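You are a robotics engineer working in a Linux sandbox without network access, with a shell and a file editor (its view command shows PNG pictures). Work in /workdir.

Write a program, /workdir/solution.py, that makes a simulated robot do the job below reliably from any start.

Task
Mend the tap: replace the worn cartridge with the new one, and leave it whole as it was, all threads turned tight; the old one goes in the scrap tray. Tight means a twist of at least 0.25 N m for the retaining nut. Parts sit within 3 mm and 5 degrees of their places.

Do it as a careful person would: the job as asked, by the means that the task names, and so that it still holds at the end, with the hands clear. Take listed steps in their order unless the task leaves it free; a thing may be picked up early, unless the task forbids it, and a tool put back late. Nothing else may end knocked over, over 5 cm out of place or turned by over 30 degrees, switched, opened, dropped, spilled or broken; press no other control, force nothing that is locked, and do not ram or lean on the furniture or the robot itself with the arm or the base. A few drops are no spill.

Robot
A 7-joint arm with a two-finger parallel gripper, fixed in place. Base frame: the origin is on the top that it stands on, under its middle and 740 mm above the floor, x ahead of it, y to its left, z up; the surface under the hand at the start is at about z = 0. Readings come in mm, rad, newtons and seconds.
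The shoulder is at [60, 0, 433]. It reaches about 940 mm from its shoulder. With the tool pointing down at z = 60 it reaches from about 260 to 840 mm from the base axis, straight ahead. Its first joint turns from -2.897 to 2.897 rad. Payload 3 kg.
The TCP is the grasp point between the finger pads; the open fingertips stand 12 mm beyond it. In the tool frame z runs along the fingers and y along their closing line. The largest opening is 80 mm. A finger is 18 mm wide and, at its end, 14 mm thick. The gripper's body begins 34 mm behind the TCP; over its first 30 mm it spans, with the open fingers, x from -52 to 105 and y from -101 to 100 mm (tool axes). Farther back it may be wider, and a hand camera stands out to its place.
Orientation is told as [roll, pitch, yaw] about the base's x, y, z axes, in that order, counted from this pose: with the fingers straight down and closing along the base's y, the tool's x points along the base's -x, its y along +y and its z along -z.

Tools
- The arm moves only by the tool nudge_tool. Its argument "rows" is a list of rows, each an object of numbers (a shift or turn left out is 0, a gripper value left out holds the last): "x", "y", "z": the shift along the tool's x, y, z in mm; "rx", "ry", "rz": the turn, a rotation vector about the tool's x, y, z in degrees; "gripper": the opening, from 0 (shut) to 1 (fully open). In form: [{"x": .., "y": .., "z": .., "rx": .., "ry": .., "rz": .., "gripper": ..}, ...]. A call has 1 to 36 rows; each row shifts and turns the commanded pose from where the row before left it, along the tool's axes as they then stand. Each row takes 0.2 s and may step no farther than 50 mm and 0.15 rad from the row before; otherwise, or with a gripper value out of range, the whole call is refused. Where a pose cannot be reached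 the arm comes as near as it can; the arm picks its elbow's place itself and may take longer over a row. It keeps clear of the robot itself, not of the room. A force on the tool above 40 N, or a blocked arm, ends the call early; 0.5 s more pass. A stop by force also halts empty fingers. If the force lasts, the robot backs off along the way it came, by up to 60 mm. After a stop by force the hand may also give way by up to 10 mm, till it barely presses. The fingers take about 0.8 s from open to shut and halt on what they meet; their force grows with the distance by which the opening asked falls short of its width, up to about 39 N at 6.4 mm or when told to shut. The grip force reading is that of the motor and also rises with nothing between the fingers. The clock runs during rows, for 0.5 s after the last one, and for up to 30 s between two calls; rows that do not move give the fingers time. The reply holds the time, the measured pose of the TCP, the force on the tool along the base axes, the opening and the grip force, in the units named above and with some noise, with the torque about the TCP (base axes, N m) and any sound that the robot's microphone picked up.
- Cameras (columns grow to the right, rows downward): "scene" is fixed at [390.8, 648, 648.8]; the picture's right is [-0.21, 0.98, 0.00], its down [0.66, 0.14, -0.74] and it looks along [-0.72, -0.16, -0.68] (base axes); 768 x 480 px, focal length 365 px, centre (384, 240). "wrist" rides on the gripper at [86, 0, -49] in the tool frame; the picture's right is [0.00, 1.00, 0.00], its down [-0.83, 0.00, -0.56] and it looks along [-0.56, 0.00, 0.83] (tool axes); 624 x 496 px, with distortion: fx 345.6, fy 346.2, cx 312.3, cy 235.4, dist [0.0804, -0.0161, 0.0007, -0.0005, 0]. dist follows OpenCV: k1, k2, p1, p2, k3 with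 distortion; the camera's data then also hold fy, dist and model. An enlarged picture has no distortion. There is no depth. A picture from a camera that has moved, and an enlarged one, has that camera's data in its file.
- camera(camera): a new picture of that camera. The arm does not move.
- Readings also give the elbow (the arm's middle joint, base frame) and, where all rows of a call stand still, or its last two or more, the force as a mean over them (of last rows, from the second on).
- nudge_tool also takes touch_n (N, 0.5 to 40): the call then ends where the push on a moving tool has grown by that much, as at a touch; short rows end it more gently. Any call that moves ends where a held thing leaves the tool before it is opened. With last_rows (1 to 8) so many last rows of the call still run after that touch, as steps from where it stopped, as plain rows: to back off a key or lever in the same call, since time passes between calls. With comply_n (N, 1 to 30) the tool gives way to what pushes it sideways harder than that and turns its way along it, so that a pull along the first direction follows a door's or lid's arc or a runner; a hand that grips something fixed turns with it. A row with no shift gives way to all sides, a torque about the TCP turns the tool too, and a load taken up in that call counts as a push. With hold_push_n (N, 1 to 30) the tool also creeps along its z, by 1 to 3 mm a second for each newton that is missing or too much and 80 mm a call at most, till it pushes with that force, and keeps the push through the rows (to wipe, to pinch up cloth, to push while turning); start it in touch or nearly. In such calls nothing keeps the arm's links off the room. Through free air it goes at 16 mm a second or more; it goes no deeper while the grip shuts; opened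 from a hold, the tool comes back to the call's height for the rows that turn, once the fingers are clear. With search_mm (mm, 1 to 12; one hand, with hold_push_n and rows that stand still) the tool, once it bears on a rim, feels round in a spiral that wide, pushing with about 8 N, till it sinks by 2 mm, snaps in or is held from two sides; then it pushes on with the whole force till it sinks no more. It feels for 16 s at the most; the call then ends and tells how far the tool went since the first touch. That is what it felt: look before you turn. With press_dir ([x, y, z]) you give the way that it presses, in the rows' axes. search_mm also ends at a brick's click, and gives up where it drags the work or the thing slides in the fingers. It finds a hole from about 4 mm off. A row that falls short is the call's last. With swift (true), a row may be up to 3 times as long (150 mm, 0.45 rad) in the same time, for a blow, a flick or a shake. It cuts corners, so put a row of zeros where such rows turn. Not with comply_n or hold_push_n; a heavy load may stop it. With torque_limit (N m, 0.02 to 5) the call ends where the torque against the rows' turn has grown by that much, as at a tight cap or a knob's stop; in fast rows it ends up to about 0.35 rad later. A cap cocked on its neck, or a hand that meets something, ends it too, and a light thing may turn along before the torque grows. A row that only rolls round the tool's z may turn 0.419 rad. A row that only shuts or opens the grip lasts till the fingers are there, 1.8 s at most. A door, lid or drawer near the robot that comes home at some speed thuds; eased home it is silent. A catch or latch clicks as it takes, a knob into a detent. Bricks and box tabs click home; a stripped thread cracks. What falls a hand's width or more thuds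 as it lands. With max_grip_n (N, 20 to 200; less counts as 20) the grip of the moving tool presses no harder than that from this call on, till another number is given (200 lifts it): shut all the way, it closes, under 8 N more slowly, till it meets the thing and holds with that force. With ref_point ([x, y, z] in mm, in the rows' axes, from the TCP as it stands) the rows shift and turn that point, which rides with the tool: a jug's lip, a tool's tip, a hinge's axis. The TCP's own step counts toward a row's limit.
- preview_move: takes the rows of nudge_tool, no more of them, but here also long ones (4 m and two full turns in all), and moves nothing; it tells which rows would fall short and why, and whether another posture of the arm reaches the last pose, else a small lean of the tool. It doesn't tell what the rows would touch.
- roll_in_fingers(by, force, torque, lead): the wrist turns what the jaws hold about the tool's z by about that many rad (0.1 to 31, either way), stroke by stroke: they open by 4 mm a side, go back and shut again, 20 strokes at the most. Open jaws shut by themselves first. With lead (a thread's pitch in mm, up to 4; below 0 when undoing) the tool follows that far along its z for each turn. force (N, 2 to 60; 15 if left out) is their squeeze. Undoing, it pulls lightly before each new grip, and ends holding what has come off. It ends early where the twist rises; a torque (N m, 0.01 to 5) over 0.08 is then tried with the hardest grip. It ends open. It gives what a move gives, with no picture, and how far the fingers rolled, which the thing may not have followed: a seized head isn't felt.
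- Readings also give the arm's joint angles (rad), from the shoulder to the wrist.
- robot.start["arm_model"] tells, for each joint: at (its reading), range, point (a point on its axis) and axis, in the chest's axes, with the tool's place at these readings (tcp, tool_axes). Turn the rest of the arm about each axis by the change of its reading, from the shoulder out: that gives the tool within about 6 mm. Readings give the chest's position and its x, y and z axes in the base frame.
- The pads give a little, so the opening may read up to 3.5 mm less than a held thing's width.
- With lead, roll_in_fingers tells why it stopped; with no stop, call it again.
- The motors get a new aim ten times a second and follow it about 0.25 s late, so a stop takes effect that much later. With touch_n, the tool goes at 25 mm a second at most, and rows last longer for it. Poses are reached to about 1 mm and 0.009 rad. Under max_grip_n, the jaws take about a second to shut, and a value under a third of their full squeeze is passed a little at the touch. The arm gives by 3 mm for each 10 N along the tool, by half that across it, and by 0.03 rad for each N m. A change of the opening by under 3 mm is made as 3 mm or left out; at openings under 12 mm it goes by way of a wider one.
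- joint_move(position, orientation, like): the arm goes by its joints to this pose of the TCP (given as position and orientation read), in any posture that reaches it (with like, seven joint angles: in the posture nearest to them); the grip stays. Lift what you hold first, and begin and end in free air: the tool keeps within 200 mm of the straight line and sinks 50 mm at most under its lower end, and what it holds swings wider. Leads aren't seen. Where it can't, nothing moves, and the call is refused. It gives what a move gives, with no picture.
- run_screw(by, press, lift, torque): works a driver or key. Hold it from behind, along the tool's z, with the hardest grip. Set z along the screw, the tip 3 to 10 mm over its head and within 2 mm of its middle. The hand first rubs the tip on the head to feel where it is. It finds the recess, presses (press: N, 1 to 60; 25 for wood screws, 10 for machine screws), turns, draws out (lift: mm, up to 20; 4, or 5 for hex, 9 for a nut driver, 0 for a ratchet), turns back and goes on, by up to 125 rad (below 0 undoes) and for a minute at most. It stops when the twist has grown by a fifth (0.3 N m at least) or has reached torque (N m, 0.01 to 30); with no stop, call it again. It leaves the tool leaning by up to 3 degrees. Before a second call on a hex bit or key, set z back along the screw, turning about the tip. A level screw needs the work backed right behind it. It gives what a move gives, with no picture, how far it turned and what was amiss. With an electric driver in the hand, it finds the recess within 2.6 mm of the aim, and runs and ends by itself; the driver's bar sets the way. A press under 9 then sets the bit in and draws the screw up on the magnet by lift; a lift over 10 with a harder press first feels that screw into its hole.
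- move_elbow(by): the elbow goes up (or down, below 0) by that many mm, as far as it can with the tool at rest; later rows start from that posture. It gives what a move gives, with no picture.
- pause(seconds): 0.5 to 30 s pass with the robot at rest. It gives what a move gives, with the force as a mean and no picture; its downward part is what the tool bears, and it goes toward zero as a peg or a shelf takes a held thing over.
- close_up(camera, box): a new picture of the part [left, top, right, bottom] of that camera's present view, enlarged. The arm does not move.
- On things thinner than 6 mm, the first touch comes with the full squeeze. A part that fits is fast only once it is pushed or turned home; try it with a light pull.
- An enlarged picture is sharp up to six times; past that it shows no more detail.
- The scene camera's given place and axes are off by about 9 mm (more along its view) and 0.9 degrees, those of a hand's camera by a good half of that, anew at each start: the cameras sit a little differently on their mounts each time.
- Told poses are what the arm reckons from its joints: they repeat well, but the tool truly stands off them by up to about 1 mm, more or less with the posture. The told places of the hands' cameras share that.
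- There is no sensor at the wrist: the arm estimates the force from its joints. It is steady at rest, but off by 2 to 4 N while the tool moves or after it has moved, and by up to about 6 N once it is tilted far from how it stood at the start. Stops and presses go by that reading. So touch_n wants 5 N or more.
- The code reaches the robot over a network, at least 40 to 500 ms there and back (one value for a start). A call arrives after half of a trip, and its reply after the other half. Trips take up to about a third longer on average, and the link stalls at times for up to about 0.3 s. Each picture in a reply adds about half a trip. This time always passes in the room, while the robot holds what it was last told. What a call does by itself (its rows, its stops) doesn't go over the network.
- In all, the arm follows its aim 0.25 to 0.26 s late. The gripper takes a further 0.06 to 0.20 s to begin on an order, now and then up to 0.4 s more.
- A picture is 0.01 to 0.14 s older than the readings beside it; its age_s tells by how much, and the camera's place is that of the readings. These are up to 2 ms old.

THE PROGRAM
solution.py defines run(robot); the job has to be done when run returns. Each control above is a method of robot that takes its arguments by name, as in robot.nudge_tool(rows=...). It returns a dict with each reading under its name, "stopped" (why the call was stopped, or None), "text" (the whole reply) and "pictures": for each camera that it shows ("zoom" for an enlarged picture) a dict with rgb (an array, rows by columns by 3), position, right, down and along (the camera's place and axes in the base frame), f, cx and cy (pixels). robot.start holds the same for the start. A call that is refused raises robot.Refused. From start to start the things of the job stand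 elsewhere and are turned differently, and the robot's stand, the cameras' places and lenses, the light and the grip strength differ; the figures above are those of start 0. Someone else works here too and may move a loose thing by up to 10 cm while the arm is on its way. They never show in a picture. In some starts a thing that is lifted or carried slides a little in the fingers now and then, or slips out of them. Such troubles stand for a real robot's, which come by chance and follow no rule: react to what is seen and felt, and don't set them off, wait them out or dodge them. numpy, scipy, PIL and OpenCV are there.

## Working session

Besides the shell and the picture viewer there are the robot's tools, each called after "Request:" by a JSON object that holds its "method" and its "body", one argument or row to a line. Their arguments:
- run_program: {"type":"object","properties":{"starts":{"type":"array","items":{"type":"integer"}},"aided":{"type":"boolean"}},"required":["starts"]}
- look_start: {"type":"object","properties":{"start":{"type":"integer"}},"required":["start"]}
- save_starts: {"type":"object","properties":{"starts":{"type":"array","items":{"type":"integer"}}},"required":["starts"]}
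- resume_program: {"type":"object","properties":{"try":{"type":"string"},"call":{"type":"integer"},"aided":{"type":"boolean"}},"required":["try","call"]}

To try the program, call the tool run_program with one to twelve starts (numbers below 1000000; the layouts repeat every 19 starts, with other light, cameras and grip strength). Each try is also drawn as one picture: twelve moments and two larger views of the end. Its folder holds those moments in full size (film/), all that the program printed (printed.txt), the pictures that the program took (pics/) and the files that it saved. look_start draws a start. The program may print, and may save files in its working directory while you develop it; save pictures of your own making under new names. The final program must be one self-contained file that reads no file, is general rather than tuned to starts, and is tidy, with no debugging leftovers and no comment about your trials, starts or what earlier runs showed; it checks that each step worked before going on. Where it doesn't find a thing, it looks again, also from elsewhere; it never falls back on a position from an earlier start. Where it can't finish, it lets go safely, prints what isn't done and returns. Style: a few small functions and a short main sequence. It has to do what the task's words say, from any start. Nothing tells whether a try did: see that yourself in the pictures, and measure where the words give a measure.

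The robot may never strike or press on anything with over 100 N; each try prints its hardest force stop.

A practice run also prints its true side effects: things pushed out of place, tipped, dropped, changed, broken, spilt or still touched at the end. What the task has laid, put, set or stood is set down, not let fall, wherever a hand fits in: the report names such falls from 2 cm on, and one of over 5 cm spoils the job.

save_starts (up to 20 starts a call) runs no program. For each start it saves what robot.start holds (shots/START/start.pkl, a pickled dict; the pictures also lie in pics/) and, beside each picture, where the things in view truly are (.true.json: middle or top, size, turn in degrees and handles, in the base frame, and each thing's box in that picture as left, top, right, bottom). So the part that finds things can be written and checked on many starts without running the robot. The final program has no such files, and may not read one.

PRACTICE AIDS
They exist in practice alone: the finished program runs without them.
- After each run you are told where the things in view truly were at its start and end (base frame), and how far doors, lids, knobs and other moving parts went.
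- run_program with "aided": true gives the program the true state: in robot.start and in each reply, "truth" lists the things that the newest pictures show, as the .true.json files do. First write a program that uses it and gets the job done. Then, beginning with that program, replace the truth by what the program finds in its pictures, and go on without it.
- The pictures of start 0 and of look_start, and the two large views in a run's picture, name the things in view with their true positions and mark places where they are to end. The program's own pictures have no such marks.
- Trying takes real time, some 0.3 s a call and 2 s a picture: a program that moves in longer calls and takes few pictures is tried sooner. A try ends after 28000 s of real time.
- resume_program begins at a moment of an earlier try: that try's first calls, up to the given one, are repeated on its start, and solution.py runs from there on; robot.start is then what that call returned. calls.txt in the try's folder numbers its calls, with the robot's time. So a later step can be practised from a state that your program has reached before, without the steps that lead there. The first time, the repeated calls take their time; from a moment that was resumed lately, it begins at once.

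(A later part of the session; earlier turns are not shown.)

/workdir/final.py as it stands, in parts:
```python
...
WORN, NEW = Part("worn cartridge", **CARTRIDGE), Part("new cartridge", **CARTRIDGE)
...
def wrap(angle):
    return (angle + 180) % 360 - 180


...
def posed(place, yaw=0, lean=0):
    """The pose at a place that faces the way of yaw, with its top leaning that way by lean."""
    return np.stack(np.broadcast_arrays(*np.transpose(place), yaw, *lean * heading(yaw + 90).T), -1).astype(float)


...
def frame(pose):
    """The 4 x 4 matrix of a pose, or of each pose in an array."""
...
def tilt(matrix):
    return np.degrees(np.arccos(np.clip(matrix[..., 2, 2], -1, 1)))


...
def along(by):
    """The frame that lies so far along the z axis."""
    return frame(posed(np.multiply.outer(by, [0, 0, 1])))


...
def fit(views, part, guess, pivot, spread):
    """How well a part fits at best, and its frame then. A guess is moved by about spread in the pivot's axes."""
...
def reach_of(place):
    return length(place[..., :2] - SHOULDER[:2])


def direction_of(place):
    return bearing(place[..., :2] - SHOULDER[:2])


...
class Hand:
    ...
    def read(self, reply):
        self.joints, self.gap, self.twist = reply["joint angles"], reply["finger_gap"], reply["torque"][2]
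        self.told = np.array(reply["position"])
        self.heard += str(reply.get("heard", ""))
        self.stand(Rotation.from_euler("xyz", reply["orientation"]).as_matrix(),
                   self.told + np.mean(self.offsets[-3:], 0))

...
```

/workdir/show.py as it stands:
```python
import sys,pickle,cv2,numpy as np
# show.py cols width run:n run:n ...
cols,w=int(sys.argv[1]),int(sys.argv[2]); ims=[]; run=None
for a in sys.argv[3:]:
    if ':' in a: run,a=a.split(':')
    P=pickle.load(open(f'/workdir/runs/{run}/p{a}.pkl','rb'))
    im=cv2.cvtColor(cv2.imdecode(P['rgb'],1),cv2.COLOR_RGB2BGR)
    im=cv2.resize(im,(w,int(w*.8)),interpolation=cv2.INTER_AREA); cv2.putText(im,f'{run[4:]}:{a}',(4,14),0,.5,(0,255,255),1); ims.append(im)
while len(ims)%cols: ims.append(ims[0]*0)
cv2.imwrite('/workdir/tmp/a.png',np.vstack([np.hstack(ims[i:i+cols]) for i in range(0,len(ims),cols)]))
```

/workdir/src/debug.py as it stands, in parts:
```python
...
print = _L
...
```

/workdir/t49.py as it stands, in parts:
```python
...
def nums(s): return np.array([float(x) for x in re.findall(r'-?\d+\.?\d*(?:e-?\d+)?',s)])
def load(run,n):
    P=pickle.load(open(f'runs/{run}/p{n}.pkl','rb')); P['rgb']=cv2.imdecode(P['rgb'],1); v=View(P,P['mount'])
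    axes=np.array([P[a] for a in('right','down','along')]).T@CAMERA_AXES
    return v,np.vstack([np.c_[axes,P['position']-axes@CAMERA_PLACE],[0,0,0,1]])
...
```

Request:
{"method": "run_program", "body": {
  "starts": [205,209,215,217,218,219,220,221,222,223,224,228],
  "aided": true
}}

```text
start 205: the program ran to its end; ended at 644 s after 386 calls; force stops 0; side effects: none; picture: runs/045_start205/film.png
truly, at the start (base frame, mm): new cartridge middle [48.0, 361.0, 37.0], turned -103.0 degrees; cover dome middle [301.0, 604.0, 126.0], turned -135.0 degrees; mixer lever middle [280.0, 625.0, 167.0], turned -135.0 degrees; scrap tray top [197.0, 444.0, 4.0], turned 145.0 degrees; scrap tray middle [197.0, 444.0, 14.0], turned 145.0 degrees
truly, at the end (base frame, mm): cover dome middle [301.0, 604.0, 126.0], turned -135.0 degrees; mixer lever middle [280.0, 625.0, 167.0], turned -136.0 degrees; worn cartridge middle [198.0, 446.0, 41.0], turned 157.0 degrees; scrap tray top [197.0, 444.0, 4.0], turned 145.0 degrees; scrap tray middle [197.0, 444.0, 14.0], turned 145.0 degrees; tap leaflet middle [479.0, 269.0, 133.0], turned -139.0 degrees
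returned

start 209: the program ran to its end; ended at 718 s after 426 calls; force stops 1, the hardest at 40 N; side effects: none; picture: runs/045_start209/film.png
truly, at the start (base frame, mm): new cartridge middle [-4.0, 545.0, 37.0], turned 126.0 degrees; cover dome middle [114.0, 360.0, 126.0], turned 90.0 degrees; mixer lever middle [144.0, 360.0, 167.0], turned 90.0 degrees; scrap tray top [80.0, 736.0, 4.0], turned -31.0 degrees; tap leaflet middle [-213.0, 575.0, 133.0], turned 105.0 degrees
truly, at the end (base frame, mm): cover dome middle [114.0, 360.0, 126.0], turned 90.0 degrees; mixer lever middle [144.0, 359.0, 167.0], turned 88.0 degrees; worn cartridge middle [75.0, 728.0, 41.0], turned 23.0 degrees; scrap tray top [80.0, 736.0, 4.0], turned -31.0 degrees
597 Trying again, as the lever has been moved.
returned

start 215: the program ran to its end; ended at 651 s after 411 calls; force stops 1, the hardest at 40 N; side effects: none; picture: runs/045_start215/film.png
truly, at the start (base frame, mm): new cartridge middle [347.0, 372.0, 37.0], turned 140.0 degrees; cover dome middle [335.0, 174.0, 126.0], turned 45.0 degrees; mixer lever middle [356.0, 153.0, 167.0], turned 45.0 degrees; scrap tray top [469.0, 302.0, 4.0], turned -158.0 degrees; scrap tray middle [469.0, 302.0, 14.0], turned -158.0 degrees
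truly, at the end (base frame, mm): cover dome middle [335.0, 174.0, 126.0], turned 45.0 degrees; mixer lever middle [357.0, 153.0, 167.0], turned 47.0 degrees; worn cartridge middle [469.0, 302.0, 41.0], turned 72.0 degrees; scrap tray top [469.0, 302.0, 4.0], turned -158.0 degrees; scrap tray middle [469.0, 302.0, 14.0], turned -158.0 degrees; tap leaflet middle [167.0, 477.0, 133.0], turned 52.0 degrees
returned

start 217: the program ran to its end; ended at 663 s after 382 calls; force stops 0; side effects: none; picture: runs/045_start217/film.png
truly, at the start (base frame, mm): new cartridge middle [534.0, -346.0, 37.0], turned -114.0 degrees; cover dome middle [410.0, -264.0, 126.0], turned 0.0 degrees; mixer lever middle [410.0, -294.0, 167.0], turned 0.0 degrees; scrap tray top [534.0, -151.0, 4.0], turned 121.0 degrees; tap leaflet middle [481.0, 86.0, 133.0], turned -2.0 degrees; scrap tray middle [534.0, -151.0, 14.0], turned 121.0 degrees
truly, at the end (base frame, mm): cover dome middle [410.0, -264.0, 126.0], turned 0.0 degrees; mixer lever middle [410.0, -294.0, 167.0], turned 0.0 degrees; worn cartridge middle [535.0, -153.0, 41.0], turned 6.0 degrees; scrap tray top [534.0, -151.0, 4.0], turned 121.0 degrees; scrap tray middle [534.0, -151.0, 14.0], turned 121.0 degrees; tap leaflet middle [481.0, 86.0, 133.0], turned -2.0 degrees
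returned

start 218: the program ran to its end; ended at 1096 s after 749 calls; force stops 0; side effects: tap cartridge is still touched; picture: runs/045_start218/film.png
truly, at the start (base frame, mm): new cartridge middle [689.0, 513.0, 37.0], turned 20.0 degrees; cover dome middle [370.0, 209.0, 126.0], turned 45.0 degrees; mixer lever middle [392.0, 188.0, 167.0], turned 45.0 degrees; scrap tray top [440.0, 451.0, 4.0], turned -107.0 degrees; tap leaflet middle [131.0, 475.0, 133.0], turned 45.0 degrees
truly, at the end (base frame, mm): new cartridge middle [370.0, 208.0, 153.0], turned -46.0 degrees; limiter ring middle [280.0, 299.0, 5.0], turned 56.0 degrees; retaining nut middle [550.0, 342.0, 14.0], turned 132.0 degrees; cover dome middle [519.0, 270.0, 22.0], turned -34.0 degrees; mixer lever middle [338.0, 351.0, 15.0], turned 75.0 degrees; scrap tray middle [440.0, 451.0, 14.0], turned -107.0 degrees; tap leaflet middle [131.0, 475.0, 133.0], turned 45.0 degrees
355 Trying again, as the new cartridge does not lie right in the fingers.
530 Trying again, as the new cartridge does not go in.
701 Trying again, as the new cartridge does not go in.
876 Trying again, as the new cartridge does not go in.
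1044 Trying again, as the new cartridge does not go in.
FAILED RuntimeError('step takes too long') new cartridge

start 219: the program ran to its end; ended at 708 s after 408 calls; force stops 1, the hardest at 40 N; side effects: none; picture: runs/045_start219/film.png
truly, at the start (base frame, mm): new cartridge middle [293.0, -473.0, 37.0], turned 16.0 degrees; cover dome middle [209.0, -300.0, 126.0], turned -45.0 degrees; mixer lever middle [188.0, -321.0, 167.0], turned -45.0 degrees; scrap tray top [475.0, -407.0, 4.0], turned -129.0 degrees; tap leaflet middle [474.0, -109.0, 133.0], turned -50.0 degrees; scrap tray middle [475.0, -407.0, 14.0], turned -129.0 degrees
truly, at the end (base frame, mm): cover dome middle [209.0, -300.0, 126.0], turned -45.0 degrees; mixer lever middle [188.0, -321.0, 167.0], turned -45.0 degrees; worn cartridge middle [475.0, -408.0, 41.0], turned -76.0 degrees; scrap tray top [475.0, -407.0, 4.0], turned -129.0 degrees; tap leaflet middle [474.0, -109.0, 133.0], turned -50.0 degrees; scrap tray middle [475.0, -407.0, 14.0], turned -129.0 degrees
returned

start 220: the program ran to its end; ended at 815 s after 427 calls; force stops 1, the hardest at 40 N; side effects: none; picture: runs/045_start220/film.png
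truly, at the start (base frame, mm): new cartridge middle [556.0, 563.0, 37.0], turned -137.0 degrees; cover dome middle [335.0, 245.0, 126.0], turned 45.0 degrees; mixer lever middle [356.0, 223.0, 167.0], turned 45.0 degrees; scrap tray top [457.0, 439.0, 4.0], turned 57.0 degrees; tap leaflet middle [175.0, 545.0, 133.0], turned 46.0 degrees; scrap tray middle [457.0, 439.0, 14.0], turned 57.0 degrees
truly, at the end (base frame, mm): cover dome middle [335.0, 245.0, 126.0], turned -5.0 degrees; mixer lever middle [357.0, 223.0, 167.0], turned 45.0 degrees; worn cartridge middle [459.0, 440.0, 41.0], turned 97.0 degrees; scrap tray top [458.0, 439.0, 4.0], turned 57.0 degrees; scrap tray middle [458.0, 439.0, 14.0], turned 57.0 degrees; tap leaflet middle [175.0, 545.0, 133.0], turned 46.0 degrees
117 Trying again, as a part slipped out of the fingers.
returned

start 221: the program ran to its end; ended at 752 s after 470 calls; force stops 1, the hardest at 40 N; side effects: none; picture: runs/045_start221/film.png
truly, at the start (base frame, mm): new cartridge middle [659.0, 259.0, 37.0], turned -52.0 degrees; cover dome middle [406.0, 103.0, 126.0], turned 45.0 degrees; mixer lever middle [427.0, 82.0, 167.0], turned 45.0 degrees; scrap tray top [409.0, 283.0, 4.0], turned 11.0 degrees; scrap tray middle [409.0, 283.0, 14.0], turned 11.0 degrees; tap leaflet middle [305.0, 522.0, 133.0], turned 45.0 degrees
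truly, at the end (base frame, mm): cover dome middle [406.0, 103.0, 126.0], turned 45.0 degrees; mixer lever middle [427.0, 82.0, 167.0], turned 44.0 degrees; worn cartridge middle [410.0, 283.0, 41.0], turned 73.0 degrees; scrap tray top [409.0, 283.0, 4.0], turned 11.0 degrees; scrap tray middle [409.0, 283.0, 14.0], turned 11.0 degrees
477 Trying again, as the hand met something by the limiter ring.
595 Trying again, as the lever has been moved.
returned

start 222: the program ran to its end; ended at 780 s after 410 calls; force stops 1, the hardest at 40 N; side effects: none; picture: runs/045_start222/film.png
truly, at the start (base frame, mm): new cartridge middle [592.0, 601.0, 37.0], turned -127.0 degrees; cover dome middle [335.0, 245.0, 126.0], turned 45.0 degrees; mixer lever middle [356.0, 223.0, 167.0], turned 45.0 degrees; scrap tray top [526.0, 399.0, 4.0], turned -99.0 degrees; tap leaflet middle [206.0, 518.0, 133.0], turned 45.0 degrees
truly, at the end (base frame, mm): cover dome middle [335.0, 245.0, 126.0], turned 45.0 degrees; mixer lever middle [356.0, 223.0, 167.0], turned 45.0 degrees; worn cartridge middle [525.0, 398.0, 41.0], turned -34.0 degrees; scrap tray top [526.0, 399.0, 4.0], turned -99.0 degrees; tap leaflet middle [206.0, 518.0, 133.0], turned 45.0 degrees; scrap tray middle [526.0, 399.0, 14.0], turned -99.0 degrees
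399 Trying again, as the new cartridge does not lie right in the fingers.
returned

start 223: the program ran to its end; ended at 720 s after 388 calls; force stops 2, the hardest at 40 N; side effects: none; picture: runs/045_start223/film.png
truly, at the start (base frame, mm): new cartridge middle [377.0, 404.0, 37.0], turned -35.0 degrees; cover dome middle [370.0, 139.0, 126.0], turned 45.0 degrees; mixer lever middle [392.0, 117.0, 167.0], turned 45.0 degrees; scrap tray top [539.0, 234.0, 4.0], turned -68.0 degrees; scrap tray middle [539.0, 234.0, 14.0], turned -68.0 degrees
truly, at the end (base frame, mm): cover dome middle [370.0, 139.0, 126.0], turned 45.0 degrees; mixer lever middle [392.0, 118.0, 167.0], turned 46.0 degrees; worn cartridge middle [539.0, 235.0, 41.0], turned -9.0 degrees; scrap tray top [539.0, 234.0, 4.0], turned -68.0 degrees; scrap tray middle [539.0, 234.0, 14.0], turned -68.0 degrees; tap leaflet middle [216.0, 466.0, 133.0], turned 45.0 degrees
returned

start 224: the program ran to its end; ended at 720 s after 384 calls; force stops 0; side effects: none; picture: runs/045_start224/film.png
truly, at the start (base frame, mm): new cartridge middle [48.0, 361.0, 37.0], turned -103.0 degrees; cover dome middle [301.0, 604.0, 126.0], turned -135.0 degrees; mixer lever middle [280.0, 625.0, 167.0], turned -135.0 degrees; scrap tray top [197.0, 444.0, 4.0], turned 145.0 degrees
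truly, at the end (base frame, mm): cover dome middle [301.0, 604.0, 126.0], turned -135.0 degrees; mixer lever middle [280.0, 625.0, 167.0], turned -136.0 degrees; worn cartridge middle [198.0, 447.0, 41.0], turned 157.0 degrees; scrap tray top [197.0, 444.0, 4.0], turned 145.0 degrees; scrap tray middle [197.0, 444.0, 14.0], turned 145.0 degrees; tap leaflet middle [479.0, 269.0, 133.0], turned -139.0 degrees
returned

start 228: the program ran to its end; ended at 849 s after 432 calls; force stops 0; side effects: none; picture: runs/045_start228/film.png
truly, at the start (base frame, mm): new cartridge middle [-4.0, 545.0, 37.0], turned 126.0 degrees; cover dome middle [114.0, 360.0, 126.0], turned 90.0 degrees; mixer lever middle [144.0, 360.0, 167.0], turned 90.0 degrees; scrap tray top [80.0, 736.0, 4.0], turned -31.0 degrees; tap leaflet middle [-213.0, 575.0, 133.0], turned 105.0 degrees
truly, at the end (base frame, mm): cover dome middle [114.0, 360.0, 126.0], turned 93.0 degrees; mixer lever middle [144.0, 360.0, 167.0], turned 90.0 degrees; worn cartridge middle [74.0, 728.0, 41.0], turned 24.0 degrees; scrap tray top [80.0, 736.0, 4.0], turned -31.0 degrees
662 Trying again, as the dome has been moved.
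returned
```

```bash
cd /workdir && ./lg 045_start218 300 620 230 | grep "recognise\|choose_grip\|Trying\|< measure\|cartridge \[\|fit((pic[0-9]*), new.*\|choose_spot\|settled" | sed 's/| [^c][a-z]* \[[^|]*//g; s/, M\[[^]]*\]) = / = /' | awk '/fit\(/{k=$4; if(k==last)next; last=k} {print}' | awk '$1<412 || $1>520' | cut -c1-170
```

```text
 312.8 < recognise((pic188, pic192, pic196), new cartridge, [685. 510. 0.]) = (3.91, M[688.89 515.3 0.47 19.14 0.21 -0.23]) cpu 20
 312.8 < settled(new cartridge = M[688.89 515.3 0. 19.14 0. 0. ]
 312.8 < choose_grip(new cartridge) = [ 686.64 514.05 35.36 -150.86 19.48 -34.94]
 345.9 < fit((pic202), new cartridge = (4.74, M[687.92 514.97 0. 16.12 0. 0. ])
 355.6 #208 pic | cartridge [654.0, 498.0, 236.0] y22 t1 z199.0
 355.6 < measure(new cartridge) = True M[ 21.5 -2.04 -29.27 173.57 -1.01 -40.33]
 355.6 Trying again, as the new cartridge does not lie right in the fingers.
 357.9 < measure(new cartridge) = True M[ 21.5 -2.09 -29.28 173.7 -1.06 -40.32]
 357.9 < choose_spot(new cartridge, arr) = ([505. 180. 0.], _) cpu 5
 371.5 #214 pic | cartridge [503.0, 181.0, 237.0] y161 t1 z200.0
 371.5 < measure(new cartridge) = True M[ 21.45 -1.91 -29.38 174.98 -0.9 -40.17]
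 380.9 < settled(new cartridge = M[505.63 179.9 0. 160.31 0. 0. ]
 385.7 < choose_grip(new cartridge) = [505.63 179.9 44.3 -19.69 0. 0. ]
 391.3 #226 pic | cartridge [504.0, 181.0, 37.0] y161 t0 z0.0
 400.3 #232 pic | cartridge [503.0, 181.0, 213.0] y161 t0 z176.0
 400.3 < measure(new cartridge) = True M[ 0.51 0.12 -43.77 -179.97 0.39 -0.07]
 406.5 #234 pic | cartridge [371.0, 209.0, 218.0] y-44 t0 z180.0
 406.5 < measure(new cartridge) = True M[ 0.52 0.13 -43.78 -177.61 0.47 -0.08]
 411.2 #237 pic | cartridge [371.0, 208.0, 166.0] y-46 t0 z129.0
 411.2 < measure(new cartridge) = True M[ 0.45 0.11 -43.8 -177.44 0.44 0.02]
 524.3 #327 pic | cartridge [369.0, 207.0, 166.0] y-45 t1 z129.0
 524.3 < measure(new cartridge) = True M[ 0.04 0.34 -43.74 -177.12 0.78 0.55]
 530.8 Trying again, as the new cartridge does not go in.
 534.5 #334 pic | cartridge [371.0, 206.0, 214.0] y-46 t1 z176.0
 534.5 < measure(new cartridge) = True M[ 0.07 0.35 -43.78 -177.68 0.83 0.52]
 534.5 < choose_spot(new cartridge, arr) = ([595. 285. 0.], _) cpu 2
 542.2 #343 pic | cartridge [595.0, 283.0, 214.0] y-28 t1 z177.0
 542.2 #344 pic | cartridge [595.0, 283.0, 214.0] y-28 t1 z177.0
 542.2 < measure(new cartridge) = True M[ 0.09 0.37 -43.76 -177.01 0.87 0.49]
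 551.5 < settled(new cartridge = M[594.7 285.3 0. -27.01 0. 0. ]
 556.3 < choose_grip(new cartridge) = [594.7 285.3 44.3 -27.01 0. 0. ]
 565.5 #355 pic | cartridge [595.0, 283.0, 37.0] y-28 t0 z0.0
 574.8 #361 pic | cartridge [594.0, 284.0, 213.0] y-28 t0 z176.0
 574.8 < measure(new cartridge) = True M[ -0.75 0. -44.24 0.98 0.1 0.01]
 578.1 #363 pic | cartridge [369.0, 209.0, 216.0] y-44 t1 z179.0
 578.1 < measure(new cartridge) = True M[ -0.77 0. -44.26 0.89 0.11 0.03]
 582.7 #366 pic | cartridge [369.0, 209.0, 166.0] y-44 t0 z129.0
 582.7 < measure(new cartridge) = True M[ -0.83 -0.02 -44.28 1.09 0.08 0.11]
 590.1 #372 pic | cartridge [369.0, 209.0, 166.0] y-46 t0 z129.0
 590.1 < measure(new cartridge) = True M[ -0.82 -0.07 -44.26 1.13 -0.01 0.1 ]
 597.7 #378 pic | cartridge [369.0, 208.0, 166.0] y-42 t0 z129.0
 597.7 < measure(new cartridge) = True M[ -0.85 -0.06 -44.27 1.12 -0.01 0.13]
 604.8 #384 pic | cartridge [370.0, 209.0, 165.0] y-44 t0 z128.0
 604.8 < measure(new cartridge) = True M[ -0.91 -0.29 -44.25 1.11 -0.13 0.21]
 611.9 #390 pic | cartridge [369.0, 209.0, 165.0] y-46 t0 z128.0
 611.9 < measure(new cartridge) = True M[ -0.88 -0.21 -44.23 1.29 -0.09 0.18]
 619.1 #396 pic | cartridge [370.0, 208.0, 166.0] y-43 t0 z129.0
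 619.1 < measure(new cartridge) = True M[ -0.9 -0.26 -44.27 1.12 -0.1 0.2 ]
```

```bash
cd /workdir && export OMP_NUM_THREADS=1 && python3 show.py 3 520 045_start218:188 192 196 202 226 232 && cat > t53.py <<'EOF'
from t50 import *
np.set_printoptions(precision=2,suppress=True,linewidth=200)
def cases():
    out=[]
    for f in sorted(glob.glob('runs/04[345]*/log.txt')+glob.glob('runs/03[0169]*/log.txt')):
        run=f.split('/')[1]; L=open(f).read()
        for m in re.finditer(r'recognise\(\(pic(\d+), pic(\d+), pic(\d+)\), (new|worn) cartridge, \[(.*?)\]\) = \(([\d.]+), M\[(.*?)\]',L):
            if float(m[6])>2.5: out.append((run,[int(m[i]) for i in(1,2,3)],nums(m[5]),nums(m[7])))
    return out
def job(c):
    run,ns,place,p=c; V=[load(run,n)[0] for n in ns]; M=frame(p)
    sc=[]
    for q in range(4):
        G=M@frame(posed([0,0,0],90*q)); sc.append(fit(V,NEW,G,G@along(27),[.5,.5,.5,2,.5,.5])[0])
    return '%s r%d t%d rib%4d %s margin %.2f'%(run[2:],reach_of(p),tilt(M),wrap(p[3]-direction_of(p)),np.array(sc),sc[0]-max(sc[1:]))
if __name__=='__main__':
    from multiprocessing import Pool
    with Pool(2) as P: R=P.map(job,cases(),1)
    R.sort(key=lambda s:float(s.split()[-1])); print(len(R)); print('\n'.join(R[:22]))
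EOF
time python3 t53.py
```

```text
87
6_start6 r375 t89 rib 110 [3.5  3.18 3.39 3.57] margin -0.07
3_start119 r422 t70 rib 138 [3.2  3.1  3.24 3.05] margin -0.05
6_start6 r532 t89 rib  34 [3.08 2.81 2.95 3.1 ] margin -0.01
6_start13 r802 t0 rib  95 [3.9  3.65 3.78 3.89] margin 0.01
6_start13 r514 t89 rib -87 [3.66 3.65 3.47 3.31] margin 0.01
5_start218 r813 t0 rib -20 [3.89 3.85 3.67 3.88] margin 0.01
6_start13 r421 t0 rib -81 [2.63 2.47 2.53 2.6 ] margin 0.02
6_start13 r507 t89 rib -77 [3.59 3.56 3.36 3.24] margin 0.02
6_start6 r522 t78 rib -93 [2.86 2.84 2.73 2.58] margin 0.02
3_start121 r304 t0 rib-147 [3.5  3.48 3.32 3.37] margin 0.02
6_start13 r421 t0 rib -81 [2.62 2.45 2.52 2.59] margin 0.03
6_start13 r421 t0 rib -81 [2.65 2.49 2.55 2.62] margin 0.03
3_start203 r800 t0 rib  94 [4.04 3.83 3.9  4.  ] margin 0.03
1_start88 r306 t0 rib  -6 [3.14 2.94 3.03 3.1 ] margin 0.04
6_start13 r421 t0 rib -81 [2.65 2.47 2.53 2.6 ] margin 0.04
6_start13 r421 t0 rib -81 [2.7  2.53 2.58 2.66] margin 0.04
6_start13 r421 t0 rib -81 [2.64 2.48 2.53 2.6 ] margin 0.04
6_start13 r513 t89 rib -78 [3.66 3.63 3.42 3.33] margin 0.04
9_start104 r813 t0 rib-110 [3.68 3.64 3.64 3.44] margin 0.04
5_start222 r802 t0 rib  95 [4.07 3.87 3.91 4.03] margin 0.04
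0_start72 r361 t0 rib  75 [3.54 3.26 3.43 3.48] margin 0.05
9_start112 r534 t0 rib  67 [3.7  3.64 3.57 3.48] margin 0.05
real	1m38.132s
user	2m56.245s
sys	0m15.588s
```

```bash
cd /workdir && wc -l src/*.py && ls runs | tail -30
```

```text
  149 src/a_head.py
  194 src/b_vision.py
  261 src/c_hand.py
  209 src/d_bench.py
   93 src/debug.py
  529 src/e_job.py
 1435 total
043_start122
043_start200
043_start201
043_start202
043_start203
043_start204
044_start205
044_start206
044_start207
044_start208
044_start209
044_start210
044_start211
044_start212
044_start213
044_start214
044_start215
044_start216
045_start205
045_start209
045_start215
045_start217
045_start218
045_start219
045_start220
045_start221
045_start222
045_start223
045_start224
045_start228
```

```bash
cd /workdir && cat src/a_head.py src/b_vision.py
```

```text
"""Mend the mixer tap: strip it, swap the cartridge and build it up again.

Lengths are in mm and angles in degrees. A pose is (x, y, z, yaw, lean_x, lean_y) in the
base frame. A part's frame lies in the middle of its foot, z up, x toward its rib or handle.
The hand's frame lies in the TCP, z up the fingers, x the way that its camera looks.
"""
from contextlib import suppress
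from dataclasses import dataclass, replace
from itertools import islice, product
from operator import itemgetter

import cv2
import numpy as np
from scipy import ndimage
from scipy.optimize import least_squares
from scipy.spatial import KDTree
from scipy.spatial.transform import Rotation


@dataclass(eq=False)
class Part:
    name: str
    outline: tuple      # (radius, height) all round the section of its round body
    rims: tuple         # (radius, height) of the circles that show as edges
    grip: float         # height of the TCP over its foot when it is held upright
    entry: float        # height of its foot where it enters its close fit on the tap
    seat: float         # height of its foot when it is home
    proud: float = 0    # how far over that it rests until it is screwed or pressed down
    boxes: tuple = ()   # its square pieces: x from, to, half width, z from, to, rise along x
    dots: tuple = ()    # middles of its printed dots

    def __post_init__(self):
        outline = np.array(self.outline, float)
        section = np.vstack([np.linspace(a, b, int(np.hypot(*(b - a)) / 2.2) + 2)[:-1]
                             for a, b in zip(outline, np.roll(outline, -1, 0))] + [outline[0]])
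        self.mesh = lathe(section)
        self.normals = np.cross(self.mesh[1:, 1:] - self.mesh[:-1, :-1], self.mesh[1:, :-1] - self.mesh[:-1, 1:])
        self.solid = cv2.erode(cv2.fillPoly(np.zeros((600, 300), np.uint8), [np.int32(outline * 10 + 3)], 1), np.ones((5, 5)))
        lines = list(lathe(np.array(self.rims))) + [dot + lathe(np.array([[2.2, 0]]))[0, ::3] for dot in self.dots]
        for back, front, side, low, high, rise in self.boxes:
            corners = np.array(list(product((back, front), (-side, side), (low, high))))
            lines += [np.linspace(a, b, int((b - a).sum() / 2.2) + 3)[1:-1] @ [[1, 0, rise], [0, 1, 0], [0, 0, 1]]
                      for a, b in product(corners, corners) if (a != b).sum() == 1 and (a <= b).all()]
        self.lines = np.concatenate([[line[:-1], line[1:]] for line in lines], 1)
        self.body = self.mesh[::2, ::4].reshape(-1, 3)
        self.skin = np.vstack([self.body, self.lines[0, ::2]])
        (self.radius, self.height), self.keyed = outline.max(0), bool(self.boxes)

    def inside(self, points):
        x, y, z = np.moveaxis(points, -1, 0)
        solid = self.solid[np.clip(z * 10 + 3.5, 0, 599).astype(int), np.clip(np.hypot(x, y) * 10 + 3.5, 5, 299).astype(int)] > 0
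        for back, front, side, low, high, rise in self.boxes:
            solid |= (x > back + .15) & (x < front - .15) & (abs(y) < side - .15) & (abs(z - rise * x - (low + high) / 2) < (high - low) / 2 - .15)
        return solid


def lathe(section):
    """The circles of points that some (radius, height) sweep round the z axis."""
    angles = np.linspace(0, 2 * np.pi, 73)
    return np.stack(np.broadcast_arrays(section[:, :1] * np.cos(angles), section[:, :1] * np.sin(angles), section[:, 1:]), -1)


LEVER = Part("lever", ((0, 0), (21.6, 0), (22.25, .9), (22.25, 17.6), (21.9, 19), (21.2, 19.9), (13, 23.3), (0, 24.5)),
             ((21.6, 0), (22.25, .9)), grip=13, entry=163, seat=151, proud=1.5,
             boxes=((16, 81, 8.4, 16, 19.6, .125), (-5, 5, 5, 0, .1, 0)), dots=((0, -4, 25.1), (0, 4, 25.1)))
DOME = Part("dome", ((26.2, 0), (28, 0), (28, 33), (25.8, 40.4), (20.5, 44.9), (17.7, 44.9), (17.7, 43), (26.2, 33)),
            ((26.2, 0), (28.1, 0), (27.9, 33), (25.8, 40.4), (20.5, 44.9), (17.7, 44.9)), grip=28.5, entry=136, seat=104, proud=1.5)
RING = Part("limiter ring", ((13, 0), (15.75, 0), (16.35, .7), (16.35, 8.4), (15.75, 9.1), (13, 9.1)),
            ((13.05, 0), (16.2, .3), (15.75, 9.1), (13.05, 9)), grip=13.3, entry=145, seat=136)
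NUT = Part("retaining nut", ((21.3, 0), (24.3, 0), (24.9, .8), (24.9, 27.4), (24.3, 28.2), (12.9, 28.2), (12.9, 24), (21.3, 24)),
           ((21.3, 0), (24.8, .8), (24.3, 28.2), (12.9, 28.2), (12.9, 24)), grip=25.5, entry=122, seat=108, proud=6)
CARTRIDGE = dict(outline=((0, 0), (17.5, 0), (17.5, 39.5), (17.1, 40), (12.05, 40), (12.05, 53), (11.1, 54), (0, 54)),
                 rims=((17.4, .2), (17.5, 3.6), (17.45, 7.8), (17.1, 40), (12.1, 40), (12.05, 53), (11.1, 54)),
                 boxes=((-4.45, 4.45, 4.45, 54, 73.8, 0), (17.5, 20.2, 2.25, 1.2, 23.9, 0)), grip=40.3, entry=117, seat=92)
WORN, NEW = Part("worn cartridge", **CARTRIDGE), Part("new cartridge", **CARTRIDGE)
PARTS = (LEVER, DOME, RING, NUT, WORN, NEW)


class Trouble(Exception):
    """A step did not work."""


# ---------------------------------------------------------------- geometry

def wrap(angle):
    return (angle + 180) % 360 - 180


def heading(angle):
    return np.stack([np.cos(np.radians(angle)), np.sin(np.radians(angle))], -1)


def bearing(vector):
    return np.degrees(np.arctan2(vector[..., 1], vector[..., 0]))


def length(vector):
    return np.linalg.norm(vector, axis=-1)


def posed(place, yaw=0, lean=0):
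    """The pose at a place that faces the way of yaw, with its top leaning that way by lean."""
    return np.stack(np.broadcast_arrays(*np.transpose(place), yaw, *lean * heading(yaw + 90).T), -1).astype(float)


def raised(pose, by):
    return pose + [0, 0, by, 0, 0, 0]


def frame(pose):
    """The 4 x 4 matrix of a pose, or of each pose in an array."""
    pose = np.asarray(pose, float)
    lean = Rotation.from_rotvec(pose[..., [4, 5, 5]] * [1, 1, 0], degrees=True)
    yaw = Rotation.from_rotvec(pose[..., [3, 3, 3]] * [0, 0, 1], degrees=True)
    matrix = np.zeros(pose.shape[:-1] + (4, 4))
    matrix[..., :3, :3], matrix[..., :3, 3], matrix[..., 3, 3] = (lean * yaw).as_matrix(), pose[..., :3], 1
    return matrix


def tilt(matrix):
    return np.degrees(np.arccos(np.clip(matrix[..., 2, 2], -1, 1)))


def pose_of(matrix, near_yaw=0):
    """The pose of a 4 x 4 matrix (or of each), with its yaw counted within half a turn of near_yaw."""
    lean = np.cross([0, 0, 1], matrix[..., :3, 2]) / np.sinc(tilt(matrix) / 180)[..., None]
    yaw = near_yaw + wrap(bearing(Rotation.from_rotvec(-lean).apply(matrix[..., :3, 0])) - near_yaw)
    return np.concatenate([matrix[..., :3, 3], yaw[..., None], np.degrees(lean[..., :2])], -1)


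def along(by):
    """The frame that lies so far along the z axis."""
    return frame(posed(np.multiply.outer(by, [0, 0, 1])))


def backed(pose, by):
    """A pose that is shifted along its own z axis."""
    return np.concatenate([pose[..., :3] + by * frame(pose)[..., :3, 2], pose[..., 3:]], -1)


def carry(matrix, points):
    """Points of a frame, told in the axes that the frame is told in."""
    shift = matrix[..., None, :3, 3] if np.ndim(points) > 1 else matrix[:3, 3]
    return points @ np.swapaxes(matrix[..., :3, :3], -1, -2) + shift


def lattice(*spans):
    """All combinations of some values, one to a row."""
    return np.array(list(product(*spans)), float)
# ---------------------------------------------------------------- pictures

class View:
    """A picture of the hand's camera, with the error of its mount (shift, turn) taken out."""

    def __init__(self, picture, mount):
        self.picture, self.rgb, self.f = picture, picture["rgb"].astype(np.float32), picture["f"]
        self.centre, self.known_edges = np.array([picture["cx"], picture["cy"]]), {}
        self.remount(mount)

    def remount(self, mount):
        told = np.array([self.picture[axis] for axis in ("right", "down", "along")], float)
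        self.eye = np.array(self.picture["position"]) + mount[:3] @ told
        self.axes = Rotation.from_rotvec(mount[3:], degrees=True).as_matrix() @ told
        return self

    def project(self, points):
        seen = (points - self.eye) @ self.axes.T
        return self.centre + self.f * seen[..., :2] / np.maximum(seen[..., 2:], 1)

    def scale(self, point):
        """Pixels to the mm at a point."""
        return self.f / ((point - self.eye) @ self.axes[2])

    def sample(self, image, points, outside=0):
        pixels = self.project(points).astype(np.float32)
        return cv2.remap(image, pixels, None, cv2.INTER_LINEAR, borderValue=(outside,) * 4)

    def edges(self, blur):
        """The products xx, xy and yy of the picture's slopes, summed over its colours."""
        blur = 1.2 ** round(np.log(max(blur, 1)) / np.log(1.2))
        if blur not in self.known_edges:
            smooth = cv2.GaussianBlur(np.log(self.rgb + 20), (0, 0), blur)
            x, y = (cv2.Sobel(smooth, -1, *order) * (blur / 8) for order in ((1, 0), (0, 1)))
            self.known_edges[blur] = np.dstack([(a * b).sum(2) for a, b in ((x, x), (x, y), (y, y))])
        return self.known_edges[blur]

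    def tints(self):
        """Red over green and green over blue, as logarithms: shade hardly changes them."""
        return -np.diff(np.log(cv2.GaussianBlur(self.rgb, (0, 0), 1) + 4), axis=2)

    def changes(self, earlier):
        """1 where the picture differs from an earlier one that was taken from the same place."""
        pixels = np.dstack(np.meshgrid(*map(range, self.rgb.shape[1::-1])))
        points = self.eye + np.pad(pixels - self.centre, ((0, 0), (0, 0), (0, 1)), constant_values=self.f) @ self.axes
        before, now = np.log(earlier.sample(earlier.rgb, points) + 20), np.log(cv2.blur(self.rgb, (2, 2)) + 20)
        return np.float32(np.maximum(now - cv2.dilate(before, None), cv2.erode(before, None) - now).max(2) > .2)


def level_grid(centre, half, step):
    span = np.arange(-half, half + step / 2, step)
    return np.stack(np.broadcast_arrays(centre[0] + span[:, None], centre[1] + span, centre[2]), -1)


def disc(outer, inner=-1):
    """A filter that takes the mean between two radii, given in cells."""
    distance = np.hypot(*np.mgrid[-int(outer):int(outer) + 1, -int(outer):int(outer) + 1])
    inside = (distance <= outer) & (distance > inner)
    return (inside / inside.sum()).astype(np.float32)


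def peaks(score, apart, least):
    """Cells of the local maxima above least, the best first."""
    cells = np.argwhere((score == ndimage.maximum_filter(score, apart)) & (score > least))
    return cells[np.argsort(-score[tuple(cells.T)])]


def dot_middle(colour, cell, step):
    """The middle of a dot to a fraction of a cell, from a circle fitted to its edge."""
    rays, radii = heading(np.arange(0, 360, 10)), np.arange(1.2, 3.3, .05)
    for _ in range(3):
        spokes = ndimage.map_coordinates(colour, (cell + rays[:, None] * radii[:, None] / step).T, order=1)
        fall = np.clip(-np.diff(spokes, axis=0), 0, None) ** 3 + 1e-9
        edge = (radii[1:] + radii[:-1]) / 2 @ fall / fall.sum(0)
        circle = least_squares(lambda c: rays @ c[:2] + c[2] - edge, [0, 0, 2.2], loss="soft_l1", f_scale=.05)
        cell = cell + circle.x[:2] / step
    return cell


def find_dots(view, centre, half):
    """The lever's red and blue dot on the level of centre, or None."""
    step = .2 if half < 40 else .4
    grid = level_grid(centre, half, step)
    red, green, blue = cv2.split(cv2.GaussianBlur(view.sample(view.rgb, grid), (0, 0), 1))
    colours, found = (red - (green + blue) / 2, blue - (red + green) / 2), []
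    for colour in colours:
        around = cv2.dilate(colour, np.uint8(disc(3.9 / step, 3.4 / step) > 0))
        score = cv2.filter2D(colour, -1, disc(1.8 / step)) - around
        found.append([(score[tuple(cell)], cell) for cell in peaks(score, int(3 / step), 10)[:20]])
    pairs = [(min(a, b), p, q) for (a, p), (b, q) in product(*found) if abs(np.hypot(*(p - q)) * step - 8) < 1.5]
    if not pairs:
        return None
    cells = max(pairs, key=lambda pair: pair[0])[1:]
    return np.array([grid[0, 0] + np.r_[dot_middle(colour, cell, step) * step, 0]
                     for colour, cell in zip(colours, cells)])


# ---------------------------------------------------------------- fitting a part's edges to a picture

def strokes(part, eye):
    """Short lines (from, to) along the edges and contours of a part that the eye can see, in the part's frame."""
    mesh = part.mesh[:-1, :-1]
    facing = (part.normals * (eye - mesh)).sum(-1) > 0
    lines = [part.lines]
    for axis, ends in enumerate((part.mesh[:-1, 1:], part.mesh[1:, :-1])):
        contour = (facing != np.roll(facing, 1, axis)) & (np.hypot(mesh[..., 0], mesh[..., 1]) > 5)
        lines.append([mesh[contour], ends[contour]])
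    lines = np.concatenate(lines, 1)
    rays = eye - lines.mean(0)
    steps = np.r_[np.arange(1, 10), np.arange(10, 70, 2)][:, None, None] / np.linalg.norm(rays, axis=1, keepdims=True)
    return lines[:, ~part.inside(lines.mean(0) + steps * rays).any(0)]


def slopes(edges, pixels, ends):
    """The squared slope of a picture at some pixels, across and along the strokes with these ends."""
    xx, xy, yy = cv2.split(cv2.remap(edges, np.float32(pixels), None, cv2.INTER_LINEAR))
    x, y = heading(bearing(ends[1] - ends[0])).T
    lengthwise = np.maximum(xx * x * x + 2 * xy * x * y + yy * y * y, 0)
    return np.maximum(xx + yy - lengthwise, 0) + 1e-4, lengthwise + 1e-4


def agreement(view, part, frames, blur, every=1):
    """How well each of a part's strokes lies on an edge, for each of some frames that are turned alike."""
    middle = frames[len(frames) // 2]
    lines = strokes(part, carry(np.linalg.inv(middle), view.eye))[:, ::every]
    edges = view.edges(blur * view.scale(middle[:3, 3]))
    across, lengthwise = slopes(edges, view.project(carry(frames, lines.mean(0))), view.project(carry(middle, lines)))
    return np.log(across / lengthwise)


def fit(views, part, guess, pivot, spread):
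    """How well a part fits at best, and its frame then. A guess is moved by about spread in the pivot's axes."""
    def placed(offsets):
        return pivot @ frame(offsets * np.array(spread)) @ np.linalg.inv(pivot) @ guess

    def score(offsets, blur):
        return np.mean([agreement(view, part, placed(offsets), blur).mean(1) for view in views], 0)

    offset, cloud, chance = np.zeros(6), np.eye(6) / 4, np.random.default_rng(0)
    for blur, count in zip(np.repeat([.9, .5, .3], 3), [2000] + [300] * 8):
        offsets = np.insert(chance.multivariate_normal(offset, cloud, count), count // 2, offset, 0)
        best = offsets[np.argsort(.05 * (offsets ** 2).sum(1) - score(offsets, blur))[:25]]
        offset, cloud = best.mean(0), 2 * np.cov(best.T)
    for reach in (.6, .45, .3, .3):
        gauges = [nearest_edges(view, part, placed(offset), reach) for view in views]
        offset = least_squares(lambda o: np.concatenate([o] + [gauge(placed(o)) / .15 for gauge in gauges]),
                               offset, loss="soft_l1").x
    return score(offset[None], .2)[0], placed(offset)


def nearest_edges(view, part, matrix, reach):
    """Find the edge beside each stroke; gives a function that tells for a frame how far (mm) they lie off them."""
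    lines, scale = strokes(part, carry(np.linalg.inv(matrix), view.eye)), view.scale(matrix[:3, 3])
    ends, steps = view.project(carry(matrix, lines)), np.linspace(-1, 1, 21)[:, None] * max(2.5, reach * scale)
    normal = heading(bearing(ends[1] - ends[0]) + 90)
    across, lengthwise = slopes(view.edges(1.2), ends.mean(0) + steps[..., None] * normal, ends)
    peak = (across / across.max(0)) ** 6
    found = ends.mean(0) + normal * ((steps * peak).sum(0) / peak.sum(0))[:, None]
    weight = np.clip(np.log(across.max(0) / lengthwise.max(0)) / 3, 0, 1) * (across.argmax(0) % 20 > 0) / scale
    return lambda moved: ((view.project(carry(moved, lines.mean(0))) - found) * normal).sum(1) * weight


def scan(views, part, matrix, shifts, blur=1.5):
    """The best of some shifts of a frame: its rough score, and the shifted frame."""
    frames = np.tile(matrix, (len(shifts), 1, 1))
    frames[:, :3, 3] += shifts
    scores = sum(each.mean(1) * each.shape[1] ** .2 for each in
                 (agreement(view, part, frames, blur, 1 + int(1.5 * blur)) for view in views))
    return scores.max(), frames[scores.argmax()]


def best_roll(views, part, matrix, blur, yaws=range(0, 360, 5)):
    """The best turn of a keyed part about its own axis: its rough score, and the turned frame."""
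    shifts = lattice((-blur, 0, blur), (-blur, 0, blur), [0])
    return max((scan(views, part, matrix @ frame(posed([0, 0, 0], yaw)), shifts, blur) for yaw in yaws), key=itemgetter(0))


def recognise(views, part, place, shifts):
    """Try a part in every attitude, resting at some shifts from a place; gives its best fit."""
    def refined(matrix):
        return fit(views, part, matrix, matrix @ along(part.height / 2), [3, 3, 3, 6 * part.keyed, 9, 9])

    body, rough, guesses = replace(part, boxes=(), dots=()), [], []
    for matrix in frame(posed([0, 0, 0], 137.5 * np.arange(251), np.degrees(np.arccos(np.linspace(1, -1, 251))))):
        matrix[:3, 3] = place - np.r_[matrix[:2, 2] * part.height / 2, (part.body @ matrix[2, :3]).min()]
        rough.append(scan(views, body, matrix, shifts))
    for _, matrix in sorted(rough, key=itemgetter(0), reverse=True):
        if len(guesses) < 12 and all((abs(matrix - other)[:3, 2:] > [.3, 8]).any() for other in guesses):
            guesses.append(matrix)
    if not part.keyed:
        return max(map(refined, guesses[:6]), key=itemgetter(0))
    rough = sorted((best_roll(views, part, matrix, 1.5) for matrix in guesses), key=itemgetter(0))
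    _, matrix = max((refined(matrix) for _, matrix in rough[-6:]), key=itemgetter(0))
    return refined(best_roll(views, part, matrix, .4)[1])
```

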